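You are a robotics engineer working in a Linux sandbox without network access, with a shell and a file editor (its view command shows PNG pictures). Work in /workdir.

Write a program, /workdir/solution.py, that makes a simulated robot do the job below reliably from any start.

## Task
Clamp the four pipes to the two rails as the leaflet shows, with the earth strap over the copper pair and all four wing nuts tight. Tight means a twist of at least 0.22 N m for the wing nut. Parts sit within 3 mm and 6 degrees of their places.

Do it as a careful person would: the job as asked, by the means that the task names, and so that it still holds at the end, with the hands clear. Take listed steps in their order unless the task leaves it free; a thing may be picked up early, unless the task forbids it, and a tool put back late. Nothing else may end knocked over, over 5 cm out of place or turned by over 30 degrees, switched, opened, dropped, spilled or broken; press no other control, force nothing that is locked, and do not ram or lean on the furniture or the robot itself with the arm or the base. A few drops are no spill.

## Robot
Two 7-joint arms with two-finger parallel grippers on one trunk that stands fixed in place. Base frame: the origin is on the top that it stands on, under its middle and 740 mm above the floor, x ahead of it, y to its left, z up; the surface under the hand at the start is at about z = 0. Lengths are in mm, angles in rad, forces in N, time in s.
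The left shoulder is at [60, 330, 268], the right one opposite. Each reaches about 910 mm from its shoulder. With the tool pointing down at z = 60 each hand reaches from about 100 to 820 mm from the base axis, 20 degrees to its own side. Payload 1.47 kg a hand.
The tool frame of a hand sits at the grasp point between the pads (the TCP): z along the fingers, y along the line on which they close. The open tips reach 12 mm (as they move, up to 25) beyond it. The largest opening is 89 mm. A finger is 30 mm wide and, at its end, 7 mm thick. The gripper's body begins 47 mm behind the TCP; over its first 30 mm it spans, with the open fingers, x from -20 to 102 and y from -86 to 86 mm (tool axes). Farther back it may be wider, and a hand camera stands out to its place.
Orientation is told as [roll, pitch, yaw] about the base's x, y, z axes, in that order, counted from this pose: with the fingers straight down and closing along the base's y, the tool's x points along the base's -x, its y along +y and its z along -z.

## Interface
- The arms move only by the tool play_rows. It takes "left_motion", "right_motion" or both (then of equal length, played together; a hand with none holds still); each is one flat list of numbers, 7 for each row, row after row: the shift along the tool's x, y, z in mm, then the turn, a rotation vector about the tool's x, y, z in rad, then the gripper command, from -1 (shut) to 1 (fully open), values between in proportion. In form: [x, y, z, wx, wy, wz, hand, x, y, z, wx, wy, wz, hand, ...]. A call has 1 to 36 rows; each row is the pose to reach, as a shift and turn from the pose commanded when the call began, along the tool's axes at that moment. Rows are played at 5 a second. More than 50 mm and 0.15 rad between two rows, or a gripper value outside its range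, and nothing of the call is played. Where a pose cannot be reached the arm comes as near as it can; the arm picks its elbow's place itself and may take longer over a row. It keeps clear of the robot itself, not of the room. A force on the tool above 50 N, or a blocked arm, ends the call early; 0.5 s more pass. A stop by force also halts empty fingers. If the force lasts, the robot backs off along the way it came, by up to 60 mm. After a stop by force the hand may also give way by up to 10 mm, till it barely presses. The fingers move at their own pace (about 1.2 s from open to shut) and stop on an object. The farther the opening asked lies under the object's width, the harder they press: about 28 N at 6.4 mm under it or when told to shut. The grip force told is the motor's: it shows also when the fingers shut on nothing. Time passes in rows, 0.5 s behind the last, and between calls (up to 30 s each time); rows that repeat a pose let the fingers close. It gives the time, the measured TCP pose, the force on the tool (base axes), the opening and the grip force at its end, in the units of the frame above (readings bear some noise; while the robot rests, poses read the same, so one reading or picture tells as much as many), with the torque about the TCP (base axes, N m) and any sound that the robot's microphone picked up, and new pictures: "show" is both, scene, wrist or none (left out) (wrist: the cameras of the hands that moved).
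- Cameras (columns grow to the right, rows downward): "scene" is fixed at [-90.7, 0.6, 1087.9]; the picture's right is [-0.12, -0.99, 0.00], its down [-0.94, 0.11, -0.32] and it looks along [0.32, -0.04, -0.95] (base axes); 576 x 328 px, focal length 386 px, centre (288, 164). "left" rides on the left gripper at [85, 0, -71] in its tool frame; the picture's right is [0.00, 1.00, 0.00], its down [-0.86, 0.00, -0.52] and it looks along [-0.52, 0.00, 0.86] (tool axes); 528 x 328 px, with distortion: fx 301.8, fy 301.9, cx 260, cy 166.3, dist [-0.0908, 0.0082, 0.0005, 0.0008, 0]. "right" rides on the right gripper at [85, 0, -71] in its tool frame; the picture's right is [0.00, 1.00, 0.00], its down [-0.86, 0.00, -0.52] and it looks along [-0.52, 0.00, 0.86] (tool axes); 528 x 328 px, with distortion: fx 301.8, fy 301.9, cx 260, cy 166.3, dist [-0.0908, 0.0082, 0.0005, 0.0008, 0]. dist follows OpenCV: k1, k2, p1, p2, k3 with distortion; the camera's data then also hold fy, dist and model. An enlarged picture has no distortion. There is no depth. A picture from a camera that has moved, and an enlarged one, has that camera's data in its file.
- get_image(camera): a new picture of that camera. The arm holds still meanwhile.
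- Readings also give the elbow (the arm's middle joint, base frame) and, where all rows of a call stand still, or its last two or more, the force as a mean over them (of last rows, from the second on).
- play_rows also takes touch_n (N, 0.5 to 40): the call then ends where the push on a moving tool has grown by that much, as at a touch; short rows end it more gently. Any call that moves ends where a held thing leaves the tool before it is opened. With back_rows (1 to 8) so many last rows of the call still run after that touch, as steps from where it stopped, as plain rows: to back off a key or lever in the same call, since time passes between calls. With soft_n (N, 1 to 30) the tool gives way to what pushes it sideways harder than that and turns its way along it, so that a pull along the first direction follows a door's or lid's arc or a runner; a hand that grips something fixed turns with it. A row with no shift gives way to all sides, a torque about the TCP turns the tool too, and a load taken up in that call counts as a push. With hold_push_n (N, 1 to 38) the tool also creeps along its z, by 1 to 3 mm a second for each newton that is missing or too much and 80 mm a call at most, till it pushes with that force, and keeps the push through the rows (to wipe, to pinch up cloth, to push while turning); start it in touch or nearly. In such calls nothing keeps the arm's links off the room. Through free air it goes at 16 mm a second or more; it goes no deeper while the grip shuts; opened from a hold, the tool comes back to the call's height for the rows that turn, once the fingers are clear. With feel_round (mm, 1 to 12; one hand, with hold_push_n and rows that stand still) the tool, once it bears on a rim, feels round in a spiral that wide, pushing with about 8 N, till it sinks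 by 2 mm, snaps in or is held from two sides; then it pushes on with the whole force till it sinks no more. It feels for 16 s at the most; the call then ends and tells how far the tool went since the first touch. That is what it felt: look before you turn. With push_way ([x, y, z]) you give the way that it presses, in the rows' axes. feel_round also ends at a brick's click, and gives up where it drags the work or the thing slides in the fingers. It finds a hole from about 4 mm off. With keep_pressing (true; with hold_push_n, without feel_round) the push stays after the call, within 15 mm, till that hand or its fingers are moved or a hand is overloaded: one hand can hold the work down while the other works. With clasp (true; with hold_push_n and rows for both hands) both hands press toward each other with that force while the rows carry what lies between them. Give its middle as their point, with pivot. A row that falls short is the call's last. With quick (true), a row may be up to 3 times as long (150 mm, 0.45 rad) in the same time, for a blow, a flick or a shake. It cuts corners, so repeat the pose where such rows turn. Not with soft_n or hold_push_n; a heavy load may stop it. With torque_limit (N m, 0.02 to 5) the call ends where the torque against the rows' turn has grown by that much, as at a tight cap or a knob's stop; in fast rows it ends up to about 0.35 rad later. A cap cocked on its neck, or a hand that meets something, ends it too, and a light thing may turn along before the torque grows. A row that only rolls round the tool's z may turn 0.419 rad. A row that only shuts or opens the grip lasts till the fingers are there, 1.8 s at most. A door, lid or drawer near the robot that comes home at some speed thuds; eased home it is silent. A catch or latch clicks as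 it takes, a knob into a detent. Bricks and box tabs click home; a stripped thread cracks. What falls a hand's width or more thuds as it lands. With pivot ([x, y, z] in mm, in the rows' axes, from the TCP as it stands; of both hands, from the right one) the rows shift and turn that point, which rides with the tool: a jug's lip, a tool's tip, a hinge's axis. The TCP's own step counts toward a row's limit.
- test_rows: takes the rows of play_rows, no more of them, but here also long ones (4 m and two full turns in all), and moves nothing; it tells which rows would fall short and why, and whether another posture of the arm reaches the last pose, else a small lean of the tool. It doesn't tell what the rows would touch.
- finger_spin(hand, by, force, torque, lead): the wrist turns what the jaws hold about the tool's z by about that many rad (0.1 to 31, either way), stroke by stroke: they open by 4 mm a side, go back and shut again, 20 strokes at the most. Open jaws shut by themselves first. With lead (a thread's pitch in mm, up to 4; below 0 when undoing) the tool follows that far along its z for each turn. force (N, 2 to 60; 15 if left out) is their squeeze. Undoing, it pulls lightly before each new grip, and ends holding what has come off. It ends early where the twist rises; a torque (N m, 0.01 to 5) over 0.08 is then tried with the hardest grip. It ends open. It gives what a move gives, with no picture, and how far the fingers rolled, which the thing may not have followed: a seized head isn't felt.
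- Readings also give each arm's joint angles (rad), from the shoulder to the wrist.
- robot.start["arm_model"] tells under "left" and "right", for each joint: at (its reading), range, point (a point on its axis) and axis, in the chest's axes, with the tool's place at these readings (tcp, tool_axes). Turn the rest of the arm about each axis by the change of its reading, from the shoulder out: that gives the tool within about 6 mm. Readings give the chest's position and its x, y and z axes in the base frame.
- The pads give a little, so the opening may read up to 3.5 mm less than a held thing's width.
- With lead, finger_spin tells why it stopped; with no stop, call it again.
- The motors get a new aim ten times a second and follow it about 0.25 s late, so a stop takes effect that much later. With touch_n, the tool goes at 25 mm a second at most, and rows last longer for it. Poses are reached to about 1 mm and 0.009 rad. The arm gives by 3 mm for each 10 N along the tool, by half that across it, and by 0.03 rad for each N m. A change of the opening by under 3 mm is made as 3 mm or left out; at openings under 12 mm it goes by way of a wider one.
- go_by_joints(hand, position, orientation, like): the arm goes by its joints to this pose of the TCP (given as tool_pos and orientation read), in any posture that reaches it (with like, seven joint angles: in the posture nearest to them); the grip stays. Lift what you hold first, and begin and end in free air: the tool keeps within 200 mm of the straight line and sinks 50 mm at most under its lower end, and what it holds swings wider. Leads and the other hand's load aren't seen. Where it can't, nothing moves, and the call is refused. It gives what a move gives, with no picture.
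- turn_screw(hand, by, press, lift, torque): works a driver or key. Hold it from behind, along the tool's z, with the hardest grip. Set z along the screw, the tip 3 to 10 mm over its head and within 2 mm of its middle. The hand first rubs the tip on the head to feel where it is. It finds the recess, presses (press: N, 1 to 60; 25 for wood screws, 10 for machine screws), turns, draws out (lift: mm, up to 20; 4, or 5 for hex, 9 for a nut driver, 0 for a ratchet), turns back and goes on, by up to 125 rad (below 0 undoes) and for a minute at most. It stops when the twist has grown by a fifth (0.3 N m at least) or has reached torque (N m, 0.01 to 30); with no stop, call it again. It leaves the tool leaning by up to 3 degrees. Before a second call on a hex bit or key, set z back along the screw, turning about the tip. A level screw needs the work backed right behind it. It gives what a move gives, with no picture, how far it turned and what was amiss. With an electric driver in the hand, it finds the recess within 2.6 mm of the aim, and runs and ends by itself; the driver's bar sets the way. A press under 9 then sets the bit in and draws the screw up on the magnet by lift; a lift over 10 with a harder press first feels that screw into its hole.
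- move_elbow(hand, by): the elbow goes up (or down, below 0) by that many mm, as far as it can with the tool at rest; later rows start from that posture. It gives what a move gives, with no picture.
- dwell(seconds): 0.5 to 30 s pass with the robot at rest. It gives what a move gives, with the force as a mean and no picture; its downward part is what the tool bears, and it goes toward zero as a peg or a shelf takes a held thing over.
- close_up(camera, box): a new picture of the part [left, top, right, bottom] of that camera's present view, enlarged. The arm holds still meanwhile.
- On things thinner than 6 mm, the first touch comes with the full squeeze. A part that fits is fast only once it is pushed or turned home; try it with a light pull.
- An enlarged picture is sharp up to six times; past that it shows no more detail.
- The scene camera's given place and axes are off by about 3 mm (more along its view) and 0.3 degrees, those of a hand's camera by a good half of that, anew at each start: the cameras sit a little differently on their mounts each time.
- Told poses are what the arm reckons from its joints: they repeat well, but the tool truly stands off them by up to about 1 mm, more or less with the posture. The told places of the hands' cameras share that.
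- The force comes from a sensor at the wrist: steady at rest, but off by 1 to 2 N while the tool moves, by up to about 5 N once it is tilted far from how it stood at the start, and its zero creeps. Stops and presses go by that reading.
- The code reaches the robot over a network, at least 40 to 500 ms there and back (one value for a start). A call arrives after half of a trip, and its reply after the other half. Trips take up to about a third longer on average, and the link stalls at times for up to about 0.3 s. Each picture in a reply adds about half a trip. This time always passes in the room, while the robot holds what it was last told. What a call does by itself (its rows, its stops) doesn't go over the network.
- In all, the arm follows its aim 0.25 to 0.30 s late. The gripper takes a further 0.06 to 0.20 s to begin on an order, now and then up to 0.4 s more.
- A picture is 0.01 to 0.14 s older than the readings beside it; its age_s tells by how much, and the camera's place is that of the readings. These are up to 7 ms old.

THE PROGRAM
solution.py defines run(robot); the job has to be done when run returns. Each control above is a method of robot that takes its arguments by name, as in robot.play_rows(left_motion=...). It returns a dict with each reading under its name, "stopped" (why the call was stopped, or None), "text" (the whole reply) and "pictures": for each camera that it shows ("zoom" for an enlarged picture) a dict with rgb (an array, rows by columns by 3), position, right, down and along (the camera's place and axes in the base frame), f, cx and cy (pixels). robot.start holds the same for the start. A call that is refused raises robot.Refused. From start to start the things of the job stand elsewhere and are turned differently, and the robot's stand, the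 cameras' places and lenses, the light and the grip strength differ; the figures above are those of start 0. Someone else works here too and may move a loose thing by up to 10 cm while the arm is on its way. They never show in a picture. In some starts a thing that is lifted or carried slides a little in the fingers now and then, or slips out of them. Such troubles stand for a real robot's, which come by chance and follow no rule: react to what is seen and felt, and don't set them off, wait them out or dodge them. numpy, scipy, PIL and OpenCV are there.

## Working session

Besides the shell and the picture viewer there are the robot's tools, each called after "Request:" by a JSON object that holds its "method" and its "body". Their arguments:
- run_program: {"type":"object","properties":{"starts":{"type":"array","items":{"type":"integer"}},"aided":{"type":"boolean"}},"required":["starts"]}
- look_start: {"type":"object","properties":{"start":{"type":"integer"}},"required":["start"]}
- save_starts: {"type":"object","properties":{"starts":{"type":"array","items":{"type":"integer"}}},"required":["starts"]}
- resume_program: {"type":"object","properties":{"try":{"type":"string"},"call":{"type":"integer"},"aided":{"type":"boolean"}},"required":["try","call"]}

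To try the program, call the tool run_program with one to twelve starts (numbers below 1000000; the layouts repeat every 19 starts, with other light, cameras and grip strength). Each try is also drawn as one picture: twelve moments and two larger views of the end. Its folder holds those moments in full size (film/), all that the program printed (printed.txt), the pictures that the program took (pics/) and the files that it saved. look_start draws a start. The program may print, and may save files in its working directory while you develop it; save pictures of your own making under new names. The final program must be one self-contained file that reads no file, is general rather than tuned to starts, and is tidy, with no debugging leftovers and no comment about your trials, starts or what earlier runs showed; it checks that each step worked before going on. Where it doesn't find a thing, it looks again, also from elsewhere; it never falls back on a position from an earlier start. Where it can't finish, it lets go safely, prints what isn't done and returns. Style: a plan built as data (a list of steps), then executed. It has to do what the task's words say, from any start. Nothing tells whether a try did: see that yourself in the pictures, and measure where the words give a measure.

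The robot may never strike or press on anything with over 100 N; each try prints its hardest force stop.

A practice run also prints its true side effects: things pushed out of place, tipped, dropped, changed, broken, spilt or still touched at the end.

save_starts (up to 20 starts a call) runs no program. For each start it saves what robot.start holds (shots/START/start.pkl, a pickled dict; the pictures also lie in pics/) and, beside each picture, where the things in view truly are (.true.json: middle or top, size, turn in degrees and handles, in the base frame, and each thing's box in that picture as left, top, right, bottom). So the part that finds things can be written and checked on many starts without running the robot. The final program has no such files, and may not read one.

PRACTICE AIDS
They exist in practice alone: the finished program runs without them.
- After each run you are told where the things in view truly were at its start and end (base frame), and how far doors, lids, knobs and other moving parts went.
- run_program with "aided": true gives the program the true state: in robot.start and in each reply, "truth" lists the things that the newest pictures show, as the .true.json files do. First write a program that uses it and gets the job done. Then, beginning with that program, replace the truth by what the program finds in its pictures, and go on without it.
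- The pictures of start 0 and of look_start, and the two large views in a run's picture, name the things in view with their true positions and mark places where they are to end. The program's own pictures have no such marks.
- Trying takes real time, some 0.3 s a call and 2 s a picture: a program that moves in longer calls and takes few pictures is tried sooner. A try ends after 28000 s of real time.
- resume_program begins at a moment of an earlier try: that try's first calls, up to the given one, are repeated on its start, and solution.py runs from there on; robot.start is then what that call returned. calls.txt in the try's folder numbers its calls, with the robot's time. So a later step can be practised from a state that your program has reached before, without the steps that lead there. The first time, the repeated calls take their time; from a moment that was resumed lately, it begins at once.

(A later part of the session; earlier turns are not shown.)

View /workdir/tmp/g.png

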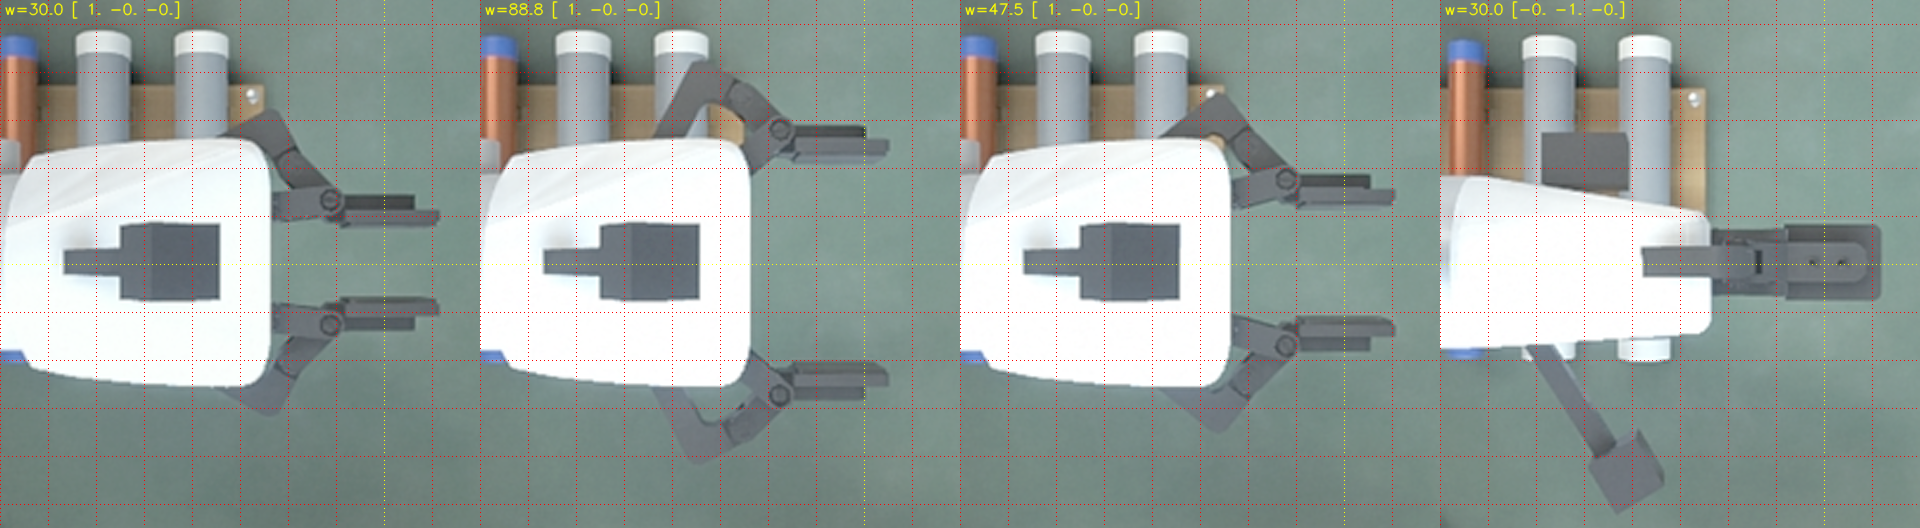

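```bash
cd /workdir; ls; ls src dev tmp; wc -l src/*.py; cat src/a_core.py src/b_kin.py src/c_arm.py
```

```text
dev
pics
runs
shots
solution.py
src
start0
tmp
dev:
base0.py
d1.py
d2.py
e1.py
e10.py
e2.py
e3.py
e4.py
e5.py
e6.py
e7.py
e8.py
e9.py

src:
a_core.py
b_kin.py
c_arm.py
d_shapes.py
e_vision.py
f_find.py

tmp:
cal.pkl
ds.py
fx.pkl
g.png
g2.png
geo.py
grid.py
last.sh
lst.py
m1.png
m2.png
mont.py
o1
o2
t1.py
t2.py
t3.py
t4.py
t_cal.py
t_cal2.py
t_cal3.py
t_col.py
t_det.py
t_det2.py
t_det3.py
t_fix.py
t_hand.py
   75 src/a_core.py
   57 src/b_kin.py
  131 src/c_arm.py
  220 src/d_shapes.py
  136 src/e_vision.py
  213 src/f_find.py
  832 total
"""Clamp four pipes to two rails: saddles, pipes, tops, earth strap, wing nuts.

Lengths are in mm and angles in degrees unless a name says otherwise. A pose is a 4 x 4 matrix.
"""
from dataclasses import dataclass, field
from itertools import product

import cv2
import numpy as np
from scipy.spatial.transform import Rotation

# ---------------------------------------------------------------------------------------------
# Poses
# ---------------------------------------------------------------------------------------------


def pose(position=(0, 0, 0), axes=np.eye(3)):
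    matrix = np.eye(4)
    matrix[:3, :3], matrix[:3, 3] = axes, position
    return matrix


def shift(x=0.0, y=0.0, z=0.0):
    return pose((x, y, z))


def turn(axis, angle):
    return pose(axes=Rotation.from_euler(axis, angle, degrees=True).as_matrix())


def nudge(six):
    """The pose of a shift and a rotation vector (rad)."""
    return pose(six[:3], Rotation.from_rotvec(six[3:]).as_matrix())


def inverse(matrix):
    return pose(-matrix[:3, :3].T @ matrix[:3, 3], matrix[:3, :3].T)


def moved(matrix, points):
    return np.asarray(points) @ np.swapaxes(matrix[..., :3, :3], -1, -2) + (
        matrix[:3, 3] if matrix.ndim == 2 else matrix[..., None, :3, 3])


def between(a, b):
    """Shift and rotation vector (rad) that lead from pose a to pose b, in a's axes."""
    step = inverse(a) @ b
    return np.r_[step[:3, 3], Rotation.from_matrix(step[:3, :3]).as_rotvec()]


def distance(a, b):
    return float(np.linalg.norm(a[:3, 3] - b[:3, 3]))


def angle_between(a, b):
    return float(np.degrees(np.linalg.norm(between(a, b)[3:])))


def heading(matrix):
    return float(np.degrees(np.arctan2(matrix[1, 0], matrix[0, 0])))


def unit(vectors):
    return vectors / (np.linalg.norm(vectors, axis=-1, keepdims=True) + 1e-12)


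def downward(position, bearing, pitch=0.0):
    """Tool pose with the fingers down, the camera toward bearing and the camera tipped up by pitch."""
    return shift(*position) @ turn('z', bearing) @ turn('y', -pitch) @ turn('x', 180)


class Trouble(Exception):
    """A step didn't work."""


# ---------------------------------------------------------------------------------------------
# Kinematics
# ---------------------------------------------------------------------------------------------


class Chain:
    """Forward and inverse kinematics of one arm, for many postures at once."""

    def __init__(self, start, side):
        model = start['arm_model'][side]
        chest = pose(start['chest position'], np.array(start['chest axes'], float).T)
        self.at, self.limits = np.array(model['at']), np.array(model['range'])
        self.points = moved(chest, model['point'])
        self.axes = unit(np.array(model['axis']) @ chest[:3, :3].T)
        self.tool = chest @ pose(model['tcp'], Rotation.from_matrix(np.array(model['tool_axes']).T).as_matrix())
        self.skew = np.cross(np.eye(3)[None], self.axes[:, None])
        self.shoulder = self.points[0]

    def forward(self, joints):
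        """Tool poses, and a point and the axis of each joint."""
        count = len(joints)
        axes, offset = np.tile(np.eye(3), (count, 1, 1)), np.zeros((count, 3))
        points, directions = np.empty((count, 7, 3)), np.empty((count, 7, 3))
        for i, skew in enumerate(self.skew):
            points[:, i], directions[:, i] = axes @ self.points[i] + offset, axes @ self.axes[i]
            angle = (joints[:, i] - self.at[i])[:, None, None]
            axes = axes @ (np.eye(3) + np.sin(angle) * skew + (1 - np.cos(angle)) * (skew @ skew))
            offset = points[:, i] - axes @ self.points[i]
        tools = np.tile(np.eye(4), (count, 1, 1))
        tools[:, :3, :3], tools[:, :3, 3] = axes @ self.tool[:3, :3], axes @ self.tool[:3, 3] + offset
        return tools, points, directions

    def solve(self, goals, seeds=None):
        """Postures with the elbow up that reach the goals, and which of them do."""
        goals = np.asarray(goals)
        if seeds is None:
            wrist = goals[:, :3, 3] - 247 * goals[:, :3, 2] - self.shoulder
            seeds = np.tile([0, 0, 0, 2.0, 0, 1.1, 0], (len(goals), 1))
            seeds[:, 0] = np.arctan2(wrist[:, 1], wrist[:, 0]) * np.sign(self.axes[0, 2])
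        joints = np.array(seeds, float)
        for _ in range(30):
            tools, points, directions = self.forward(joints)
            twist = Rotation.from_matrix(goals[:, :3, :3] @ tools[:, :3, :3].transpose(0, 2, 1)).as_rotvec()
            error = np.c_[(goals[:, :3, 3] - tools[:, :3, 3]) / 200, twist]
            if np.abs(error).max() < 1e-4:
                break
            jacobian = np.concatenate([np.cross(directions, tools[:, None, :3, 3] - points) / 200, directions], 2)
            jacobian[:, 2] = 0
            square = jacobian.transpose(0, 2, 1) @ jacobian + 2e-3 * np.eye(6)
            step = (jacobian @ np.linalg.solve(square, error[..., None]))[..., 0]
            joints += step * np.minimum(1, 0.5 / (np.abs(step).max(1, keepdims=True) + 1e-9))
            joints[:, :6] = np.clip(joints[:, :6], self.limits[:6, 0], self.limits[:6, 1])
            joints[:, 6] = (joints[:, 6] + np.pi) % (2 * np.pi) - np.pi
        within = np.abs(joints[:, 6]) < self.limits[6, 1] - 0.05
        return joints, (np.linalg.norm(error, axis=1) < 3e-3) & within


# ---------------------------------------------------------------------------------------------
# One arm with its gripper and camera
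# ---------------------------------------------------------------------------------------------

FULL_OPENING = 88.8
LEVEL = turn('y', 180)
CAMERA = pose((85, 0, -71), np.array([[0, 1, 0], [-0.856, 0, -0.517], [-0.517, 0, 0.856]]).T)
CAMERA[:3, :3] = Rotation.from_matrix(CAMERA[:3, :3]).as_matrix()
CAMERA_PITCH, CAMERA_FOCAL, CAMERA_SIZE = 31.1, 301.8, np.array([528, 328])
CAMERA_CENTRE = np.array([260, 166.3])


def tip_length(opening):
    """How far the finger tips reach beyond the TCP."""
    return np.sqrt(55 ** 2 - (opening / 2 - 8.93) ** 2) - 30.04


class Picture:
    """A picture without distortion, with the pose of its camera and of the tool that carries it."""

    def __init__(self, data, tool, opening, mount=np.eye(4)):
        axes = Rotation.from_matrix(np.array([data['right'], data['down'], data['along']]).T).as_matrix()
        self.rgb = np.ascontiguousarray(data['rgb'][..., :3])
        self.told, self.tool, self.opening = pose(data['position'], axes), tool, opening
        self.camera = self.told @ mount
        self.focal, self.centre = data['f'], np.array([data['cx'], data['cy']]) - 0.5
        self.size = np.array(self.rgb.shape[1::-1])

    @property
    def eye(self):
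        return self.camera[:3, 3]

    def local(self, points):
        return (points - self.eye) @ self.camera[:3, :3]

    def pixels(self, points):
        local = self.local(points)
        return self.focal * local[..., :2] / np.maximum(local[..., 2:], 1) + self.centre

    def rays(self, pixels):
        flat = (np.asarray(pixels, float) - self.centre) / self.focal
        return np.concatenate([flat, np.ones_like(flat[..., :1])], -1) @ self.camera[:3, :3].T

    def at_height(self, pixels, height):
        rays = self.rays(pixels)
        return self.eye + rays * (height - self.eye[2]) / rays[..., 2:]

    def contains(self, pixels, margin=0):
        return np.all((pixels >= margin) & (pixels <= self.size - 1 - margin), -1)


class Arm:
    def __init__(self, robot, side):
        self.robot, self.side, self.chain = robot, side, Chain(robot.start, side)
        self.mount = np.eye(4)
        self.read(robot.start)
        self.aim, self.grip = self.tool, FULL_OPENING

    def read(self, reply):
        def own(name):
            return reply[f'{self.side}_{name}']
        self.tool = pose(own('tool_pos'), Rotation.from_euler('xyz', own('orientation')).as_matrix()) @ LEVEL
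        self.joints, self.opening = np.array(own('joint angles')), own('opening')
        self.force, self.torque = np.array(own('ft_force')), np.array(own('torque'))
        return reply

    def rows(self, path, grip):
        command = float(np.clip(2 * grip / FULL_OPENING - 1, -1, 1))
        return {f'{self.side}_motion': [float(v) for goal in path for v in (*between(self.aim, goal), command)]}

    def jump(self, goal, like):
        """Go by the joints; tells whether the robot found a way."""
        angles = Rotation.from_matrix((goal @ LEVEL)[:3, :3]).as_euler('xyz')
        try:
            reply = self.read(self.robot.go_by_joints(
                hand=self.side, position=goal[:3, 3].tolist(), orientation=angles.tolist(), like=list(map(float, like))))
        except self.robot.Refused:
            return False
        arrived = not reply['stopped'] and distance(self.tool, goal) < 4
        self.aim = goal if arrived else self.tool
        return arrived

    def play(self, path, **options):
        """Play poses as rows; tells why the robot stopped, or None."""
        for first in range(0, len(path), 36):
            part = path[first:first + 36]
            reply = self.read(self.robot.play_rows(**self.rows(part, self.grip), **options))
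            stop = reply['stopped'] or ('out of reach' if 'out of reach' in reply['text'] else None)
            self.aim = self.tool if stop or 'hold_push_n' in options else part[-1]
            if stop:
                return stop
        return None

    def line(self, goal, step=45.0, start=None):
        """Poses along the straight way to the goal."""
        start = self.aim if start is None else start
        way = between(start, goal)
        count = int(max(1, np.ceil(np.linalg.norm(way[:3]) / step), np.ceil(np.linalg.norm(way[3:]) / 0.14)))
        return [start @ nudge(way * (i + 1) / count) for i in range(count)]

    def go(self, goal, step=45.0, **options):
        return self.play(self.line(goal, step), **options)

    def set_grip(self, opening):
        self.grip = opening
        return self.play([self.aim])

    def photo(self, box=(0, 0, *CAMERA_SIZE)):
        reply = self.robot.close_up(camera=self.side, box=[int(v) for v in box])
        self.reply = reply
        return Picture(reply['pictures']['zoom'], self.tool, self.opening, self.mount)

    def photo_of(self, points, margin):
        """An enlarged picture that holds the points, with a margin in mm."""
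        local = moved(inverse(self.tool @ CAMERA), points)
        flat = local[:, :2] / local[:, 2:]
        flat = flat * (1 - 0.085 * np.minimum(1.2, (flat ** 2).sum(1, keepdims=True)))
        low, high = CAMERA_FOCAL * flat.min(0) + CAMERA_CENTRE, CAMERA_FOCAL * flat.max(0) + CAMERA_CENTRE
        size = high - low + 2 * margin * CAMERA_FOCAL / local[:, 2].mean()
        size = CAMERA_SIZE * np.clip((size / CAMERA_SIZE).max(), 1 / 6, 1)
        corner = np.clip((low + high - size) / 2, 0, CAMERA_SIZE - size)
        return self.photo(np.round([*corner, *(corner + size)]))


def viewpoint(target, bearing, reach, pitch=CAMERA_PITCH, above=0.0):
    """Tool pose from which the camera sees the target at that distance, so many degrees above the picture's middle."""
    tool = downward((0, 0, 0), bearing, pitch)
    seen = moved(tool @ CAMERA @ turn('x', above), [0, 0, reach])
    return shift(*(np.asarray(target) - seen)) @ tool
```

```bash
cd /workdir; cat src/d_shapes.py src/e_vision.py
```

```text
# ---------------------------------------------------------------------------------------------
# Shapes of the things
# ---------------------------------------------------------------------------------------------

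MAT, BLUE, DARK, METAL, COPPER, YELLOW, RED, OTHER = range(8)


@dataclass
class Solid:
    faces: list
    paint: int
    outlined: bool = True


def loft(rings, paint, outlined=True):
    """The closed body through equally long rings of corners."""
    rings = np.array(rings, float)
    faces = [rings[0][::-1], rings[-1]]
    for low, high in zip(rings, rings[1:]):
        faces += [np.array([low[i - 1], low[i], high[i], high[i - 1]]) for i in range(len(low))]
    if sum(face[0] @ area_vector(face) for face in faces) < 0:
        faces = [face[::-1] for face in faces]
    return Solid(faces, paint, outlined)


def area_vector(face):
    return np.cross(face, np.roll(face, -1, 0)).sum(0) / 2


def prism(outline, width, paint):
    """An outline in x and z, drawn out along y."""
    return loft([[(x, y, z) for x, z in outline] for y in (-width / 2, width / 2)], paint)


def rectangle(xs, ys, z):
    return np.array([(xs[0], ys[0], z), (xs[1], ys[0], z), (xs[1], ys[1], z), (xs[0], ys[1], z)], float)


def block(xs, ys, zs, paint, outlined=True):
    return loft([rectangle(xs, ys, z) for z in zs], paint, outlined)


def circle(radius, x, y, z):
    angles = np.arange(24) * np.pi / 12
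    return np.c_[x + radius * np.cos(angles), y + radius * np.sin(angles), np.full(24, z)]


def lathe(profile, paint, place=np.eye(4)):
    return loft([moved(place, circle(radius, 0, 0, z)) for radius, z in profile], paint)


def mark(outline):
    """A flat outline on a face, such as the rim of a hole."""
    return Solid([outline], OTHER)


def span(half, middle=0.0):
    return middle - half, middle + half


class Shape:
    """Faces of a body, and points along every edge that can show in a picture."""

    def __init__(self, solids, spacing):
        bodies = [solid for solid in solids if len(solid.faces) > 1]
        faces = [face for solid in bodies for face in solid.faces]
        self.paints = np.array([solid.paint for solid in bodies for _ in solid.faces])
        self.corners = np.concatenate(faces)
        self.cuts = np.cumsum([0] + [len(face) for face in faces])
        self.normals = unit(np.array([area_vector(face) for face in faces]))
        self.middles = np.array([face.mean(0) for face in faces])
        self.low, self.high = self.corners.min(0), self.corners.max(0)
        self.middle, self.radius = (self.low + self.high) / 2, np.linalg.norm(self.high - self.low) / 2
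        samples = [sample for solid in solids if solid.outlined for sample in self.edge_samples(solid, spacing)]
        self.points, self.tangents, self.sides, self.sharp, self.weights = map(np.array, zip(*samples))

    @staticmethod
    def edge_samples(solid, spacing):
        owners = {}
        for face in solid.faces:
            for start, end in zip(face, np.roll(face, -1, 0)):
                owners[(*start, *end)] = unit(area_vector(face))
        for key, first in owners.items():
            start, end, twin = np.array(key[:3]), np.array(key[3:]), key[3:] + key[:3]
            second = owners.get(twin, first)
            sharp = twin not in owners or first @ second < 0.8
            if (twin in owners and twin < key) or not (sharp or np.cross(first, second) @ (end - start) > 0):
                continue
            length = np.linalg.norm(end - start)
            count = int(np.ceil(length / spacing))
            for i in range(count):
                yield start + (end - start) * (i + 0.5) / count, unit(end - start), (first, second), sharp, length / count

    def facing(self, eyes):
        """Which edge points show from eyes (in the shape's axes), if nothing lies in between."""
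        front = np.einsum('nsk,...nk->...ns', self.sides, eyes[..., None, :] - self.points) > 0
        return (front[..., 0] ^ front[..., 1]) | (self.sharp & front[..., 0])

    def draw(self, picture, place):
        """The number of the face at each pixel, or -1."""
        eye = moved(inverse(place), picture.eye)
        corners = moved(place, self.corners)
        pixels = np.round(np.clip(picture.pixels(corners), -4e4, 4e4) * 8).astype(np.int32)
        ahead = np.minimum.reduceat(picture.local(corners)[:, 2], self.cuts[:-1]) > 5
        front = np.flatnonzero(ahead & (((eye - self.middles) * self.normals).sum(1) > 0))
        canvas = np.full(picture.size[::-1], -1, np.int32)
        for i in front[np.argsort(-np.linalg.norm(self.middles[front] - eye, axis=1))]:
            cv2.fillPoly(canvas, [pixels[self.cuts[i]:self.cuts[i + 1]]], int(i), shift=3)
        return canvas

    def hides(self, picture, place, points):
        """Which of the points lie behind the shape."""
        pixels = np.clip(np.round(picture.pixels(points)).astype(int), 0, picture.size - 1)
        faces = self.draw(picture, place)[pixels[:, 1], pixels[:, 0]]
        return (faces >= 0) & (((moved(inverse(place), points) - self.middles[faces]) * self.normals[faces]).sum(1) < -0.4)


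def grooved(length, offset, radius, back, land, axis):
    """Outline of a clamp half: a flat back, and two grooves whose axes lie beyond the lands."""
    reach = np.arccos(abs(axis - land) / radius)
    arcs = [(side * offset - radius * np.sin(a), axis + np.sign(back - axis) * radius * np.cos(a))
            for side in (1, -1) for a in np.linspace(-reach, reach, 9)]
    return [(-length / 2, back), (length / 2, back), (length / 2, land), *arcs, (-length / 2, land)]


def saddle_shape(length, height, offset, radius, paint):
    return Shape([prism(grooved(length, offset, radius, 0, height, height + 1), 30, paint),
                  mark(circle(4.8, 0, 0, height)), mark(circle(4.8, 0, 0, 0)[::-1])], 2.5)


def top_shape(length, height, offset, radius, paint):
    return Shape([prism(grooved(length, offset, radius, height - 2, 0, -1), 30, paint),
                  block(span(length / 2 - 2), span(14.8), (height - 2, height), METAL),
                  mark(circle(4.8, 0, 0, height)), mark(circle(4.8, 0, 0, 0)[::-1])], 2.5)


def nut_shape():
    wing = [(7.9, 2.5), (14, 5), (19.4, 13), (19.4, 18), (16, 21), (11.3, 19), (6.3, 10)]
    return Shape([lathe([(8.25, 0), (6.5, 10)], METAL), prism(wing, 4, METAL),
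                  prism([(-x, z) for x, z in wing], 4, METAL)], 1.2)


def strap_shape():
    legs = [prism([(s * 76, 0), (s * 76, 2), (s * 30, 2), (s * 22, 14), (s * 21, 13), (s * 29, 0)], 20.5, COPPER)
            for s in (1, -1)]
    sleeve = loft([rectangle(span(22.5 - inset), span(11 - inset), z) for inset, z in
                   ((1.5, 10), (0, 11.5), (0, 17), (0.9, 19.1), (3, 20))], YELLOW)
    return Shape([*legs, sleeve, mark(circle(5.15, 65, 0, 2)), mark(circle(5.15, -65, 0, 2))], 2.5)


def pipe_shape(radius, paint, cap):
    along = turn('y', 90)
    return Shape([lathe([(radius, -87), (radius, 87)], paint, along),
                  *(lathe([(radius + 0.7, s * 87), (radius + 0.7, s * 100)], cap, along) for s in (1, -1))], 4)


RAILS, RAIL_TOP = (-65, 65), 24
LEAFLET_LEAN = 140
SMALL_STUD, LARGE_STUD = (62.2, 80.3), (-56, 88.7)


def stud_shape(tip):
    return [lathe([(4, RAIL_TOP), (4, tip)], METAL)]


def plate_shape():
    solids = [block(span(95), span(150), (0, 3), OTHER)]
    for x in RAILS:
        for lip in (x - 15.85, x + 15.85):
            solids += [block(span(4.65, lip), span(130), (3, RAIL_TOP), METAL, outlined=False),
                       mark(rectangle(span(4.65, lip), span(130), RAIL_TOP))]
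        solids.append(block(span(11.2, x), span(130), (3, 5), METAL, outlined=False))
        solids += [lathe([(4, RAIL_TOP - 2), (4, tip)], METAL, shift(x, y)) for y, tip in (SMALL_STUD, LARGE_STUD)]
    solids += [mark(circle(4, 0, y, 4)) for y in span(140)]
    return Shape(solids, 4)


def rack_shape():
    return Shape([block(span(75), span(118.5), (0, 6), COPPER)], 4)


def leaflet_shape():
    """A folded card; its origin is the middle of the front edge, and x points into it."""
    front = np.array([(0, 210, 0), (0, -210, 0), (LEAFLET_LEAN, -210, 265), (LEAFLET_LEAN, 210, 265)])
    steps = [block((LEAFLET_LEAN * z / 265, 195), span(210), (z, z + 10), OTHER, False) for z in range(0, 265, 10)]
    return Shape([mark(front), block((0, 1), span(1), (-2, -1), OTHER, False)], 8), Shape([*steps, mark(front)], 100)


@dataclass(eq=False)
class Kind:
    """A kind of loose part: how it looks, how it can lie, and across what it can be gripped."""
    name: str
    shape: Shape
    patch: tuple
    rests: tuple
    anchor: tuple = None
    ground: float = 0.0

    def resting(self, index):
        """The pose in which it lies on z = 0 with its middle over the origin."""
        tilted = turn(*self.rests[index]) @ shift(*-self.shape.middle)
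        return shift(z=-moved(tilted, self.shape.corners)[:, 2].min()) @ tilted


BLOCK_RESTS = ('x', 0), ('x', 90), ('x', 180), ('y', 90)
SMALL_SADDLE = Kind('small saddle', saddle_shape(76, 22, 21, 11.3, BLUE), (BLUE, 500, 4500), BLOCK_RESTS)
LARGE_SADDLE = Kind('large saddle', saddle_shape(96, 27, 26, 16.3, DARK), (DARK, 600, 6500), BLOCK_RESTS)
SMALL_TOP = Kind('small top', top_shape(76, 21, 21, 11.3, BLUE), (METAL, 1200, 3600), BLOCK_RESTS)
LARGE_TOP = Kind('large top', top_shape(96, 26, 26, 16.3, DARK), (METAL, 1600, 4600), BLOCK_RESTS)
HOT_PIPE = Kind('hot pipe', pipe_shape(11, COPPER, RED), (RED, 120, 1200), (('x', 0),), (93, 0, 5), 5.3)
COLD_PIPE = Kind('cold pipe', pipe_shape(11, COPPER, BLUE), (BLUE, 120, 1200), (('x', 0),), (93, 0, 5), 5.3)
WASTE_PIPE = Kind('waste pipe', pipe_shape(16, OTHER, METAL), (METAL, 3500, 9500), (('x', 0),), None, 5.3)
STRAP = Kind('earth strap', strap_shape(), (YELLOW, 150, 1800), (('x', 0), ('x', 90), ('x', 180)))
NUT = Kind('wing nut', nut_shape(), (METAL, 40, 900), (('x', 100), ('x', 112), ('x', 0)))
PLATE, RACK = plate_shape(), rack_shape()
COLUMN = Shape([lathe([(63, 0), (63, 10)], METAL), lathe([(50, 10), (50, 330)], METAL)], 100)
MAST = Shape([lathe([(47, 0), (47, 105)], METAL), lathe([(35, 105), (35, 700)], DARK, turn('y', -12))], 100)
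LEAFLET_FRONT, LEAFLET = leaflet_shape()


# ---------------------------------------------------------------------------------------------
# Seeing: colours, edges, and fitting shapes to pictures
# ---------------------------------------------------------------------------------------------


def sample(image, pixels):
    flat = pixels.reshape(-1, pixels.shape[-2], 2).astype(np.float32)
    values = cv2.remap(image, flat, None, cv2.INTER_LINEAR, borderMode=cv2.BORDER_CONSTANT)
    return values.reshape(pixels.shape[:-1] + image.shape[2:])


def edge_tensor(picture):
    """Products of the slopes across and down, summed over brightness and two colour differences."""
    if not hasattr(picture, 'tensor'):
        red, green, blue = np.moveaxis(np.sqrt(picture.rgb.astype(np.float32) + 8) * 20, 2, 0)
        layers = np.dstack([cv2.GaussianBlur((red + green + blue) / 3, (0, 0), 0.8),
                            cv2.GaussianBlur(np.dstack([1.6 * (red - green), 1.2 * (blue - green)]), (0, 0), 1.2)])
        across, down = (cv2.Scharr(layers, cv2.CV_32F, *order) / 32 for order in ((1, 0), (0, 1)))
        picture.tensor = np.dstack([(across ** 2).sum(2), (across * down).sum(2), (down ** 2).sum(2)])
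        picture.grain = max(0.6, float(np.sqrt(np.quantile(picture.tensor[..., 0] + picture.tensor[..., 2], 0.3))))
    return picture.tensor


def edge_strength(tensor, normals):
    """The slope along the normals, less what speaks for an edge that runs another way."""
    x, y = normals[..., 0], normals[..., 1]
    along = tensor[..., 0] * x * x + 2 * tensor[..., 1] * x * y + tensor[..., 2] * y * y
    return np.sqrt(np.maximum(along, 0)) - 0.7 * np.sqrt(np.maximum(tensor[..., 0] + tensor[..., 2] - along, 0))


def image_normals(picture, points, tangents):
    along = unit(picture.pixels(points + 0.2 * tangents) - picture.pixels(points))
    return np.stack([-along[..., 1], along[..., 0]], -1)


def fingers_shape(opening):
    tip = tip_length(opening)
    return Shape([loft([rectangle(span(16), (side * (opening / 2 - 0.3), side * (opening / 2 + thick)), z)
                        for thick, z in ((8, tip + 0.7), (16, tip - 45), (45, tip - 46), (45, -60))], DARK)
                  for side in (1, -1)], 100)


def outline(picture, shape, place, others=()):
    """The shape's edge points that show in the picture: places, tangents and weights."""
    keep = shape.facing(moved(inverse(place), picture.eye))
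    points, tangents = moved(place, shape.points[keep]), shape.tangents[keep] @ place[:3, :3].T
    shown = picture.contains(picture.pixels(points), 3)
    if not hasattr(picture, 'fingers'):
        picture.fingers = fingers_shape(picture.opening)
    for blocker, where in ((shape, place), (picture.fingers, picture.tool), *others):
        shown &= ~blocker.hides(picture, where, points)
    seen_length = np.linalg.norm(np.cross(tangents, unit(points - picture.eye)), axis=1)
    return points[shown], tangents[shown], (shape.weights[keep] * seen_length)[shown]


@dataclass
class Matches:
    """For each outline point: the gap (mm) to the best edge near it, that gap's direction, and its weight."""
    points: np.ndarray
    gaps: np.ndarray
    ways: np.ndarray
    votes: np.ndarray
    borne: float
    length: float

    def slopes(self, frame):
        """How the gaps close as the points shift along and turn about the frame's axes."""
        return np.c_[self.ways @ frame[:3, :3], np.cross(self.points - frame[:3, 3], self.ways) @ frame[:3, :3]]


def match_edges(picture, shape, place, reach, others=()):
    points, tangents, weights = outline(picture, shape, place, others)
    if len(points) < 6:
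        return Matches(np.zeros((0, 3)), np.zeros(0), np.zeros((0, 3)), np.zeros(0), 0.0, 0.0)
    normals, pixels, local = image_normals(picture, points, tangents), picture.pixels(points), picture.local(points)
    scale = picture.focal / local[:, 2]
    radius = max(2.0, reach * float(np.median(scale)))
    steps = np.arange(-np.ceil(radius) - 1, np.ceil(radius) + 2)
    tensor = sample(edge_tensor(picture), pixels[:, None] + steps[:, None] * normals[:, None])
    strength = edge_strength(tensor, normals[:, None])
    before, at, after = strength[:, :-2], strength[:, 1:-1], strength[:, 2:]
    trust = np.where((at >= before) & (at > after), np.maximum(at - picture.grain, 0), 0)
    trust = trust / (trust + 2.5 * picture.grain)
    best = np.arange(len(points)), np.argmax(trust * np.exp(-0.7 * (steps[1:-1] / radius) ** 2), 1)
    bend = 2 * at[best] - before[best] - after[best] + 1e-6
    gaps = steps[1:-1][best[1]] + np.clip(0.5 * (after[best] - before[best]) / bend, -0.5, 0.5)
    ways = np.c_[normals, -(normals * local[:, :2]).sum(1) / local[:, 2]] @ picture.camera[:3, :3].T
    votes = weights * trust[best] / (1 + (2.5 * gaps / radius) ** 2) * (scale / radius) ** 2
    borne = weights * np.minimum(1, 2 * trust[best]) * (np.abs(gaps) < 0.75 * radius)
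    return Matches(points, gaps / scale, ways, votes, borne.sum(), weights.sum())


def stiffness(slack):
    return 1 / np.r_[slack[:3], np.radians(slack[3:])] ** 2


def improve(state, springs, slopes, matches):
    """One least-squares step for a state that springs pull toward zero."""
    slopes = np.concatenate(slopes)
    gaps, votes = np.concatenate([m.gaps for m in matches]), np.concatenate([m.votes for m in matches])
    return state + np.linalg.solve(slopes.T @ (slopes * votes[:, None]) + np.diag(springs),
                                   slopes.T @ (gaps * votes) - springs * state)


def support(matches):
    return sum(m.borne for m in matches) / (sum(m.length for m in matches) + 1e-9)


def fit(pictures, shape, place, slack, reach=4.0, axes=np.eye(3), others=()):
    """Move the shape onto the pictures' edges; slack tells how far it may shift and turn in these axes.

    Gives the pose and the share of its outline that edges bear out.
    """
    frame, state, start = pose(moved(place, shape.middle), axes), np.zeros(6), place
    for window in np.geomspace(reach, 0.4, 7):
        matches = [match_edges(picture, shape, place, window, others) for picture in pictures]
        here = pose(moved(place, shape.middle), axes)
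        state = improve(state, stiffness(slack), [m.slopes(here) for m in matches], matches)
        place = frame @ nudge(state) @ inverse(frame) @ start
    return place, support(matches)


def calibrate(pictures, shape, place):
    """How a camera sits on its mount, and the shape's pose, from pictures taken from several sides."""
    state, start = np.zeros(12), place
    springs = np.r_[stiffness((20, 20, 0.1, 0.02, 0.02, 5)), stiffness((0.3, 0.3, 0.3, 0.04, 0.04, 0.04))]
    for window in np.geomspace(4, 0.5, 10):
        for picture in pictures:
            picture.camera = picture.told @ nudge(state[6:])
        matches = [match_edges(picture, shape, place, window) for picture in pictures]
        slopes = [np.c_[m.slopes(place), -m.slopes(picture.camera)] for m, picture in zip(matches, pictures)]
        state = improve(state, springs, slopes, matches)
        place = start @ nudge(state[:6])
    return nudge(state[6:]), place, support(matches)
```

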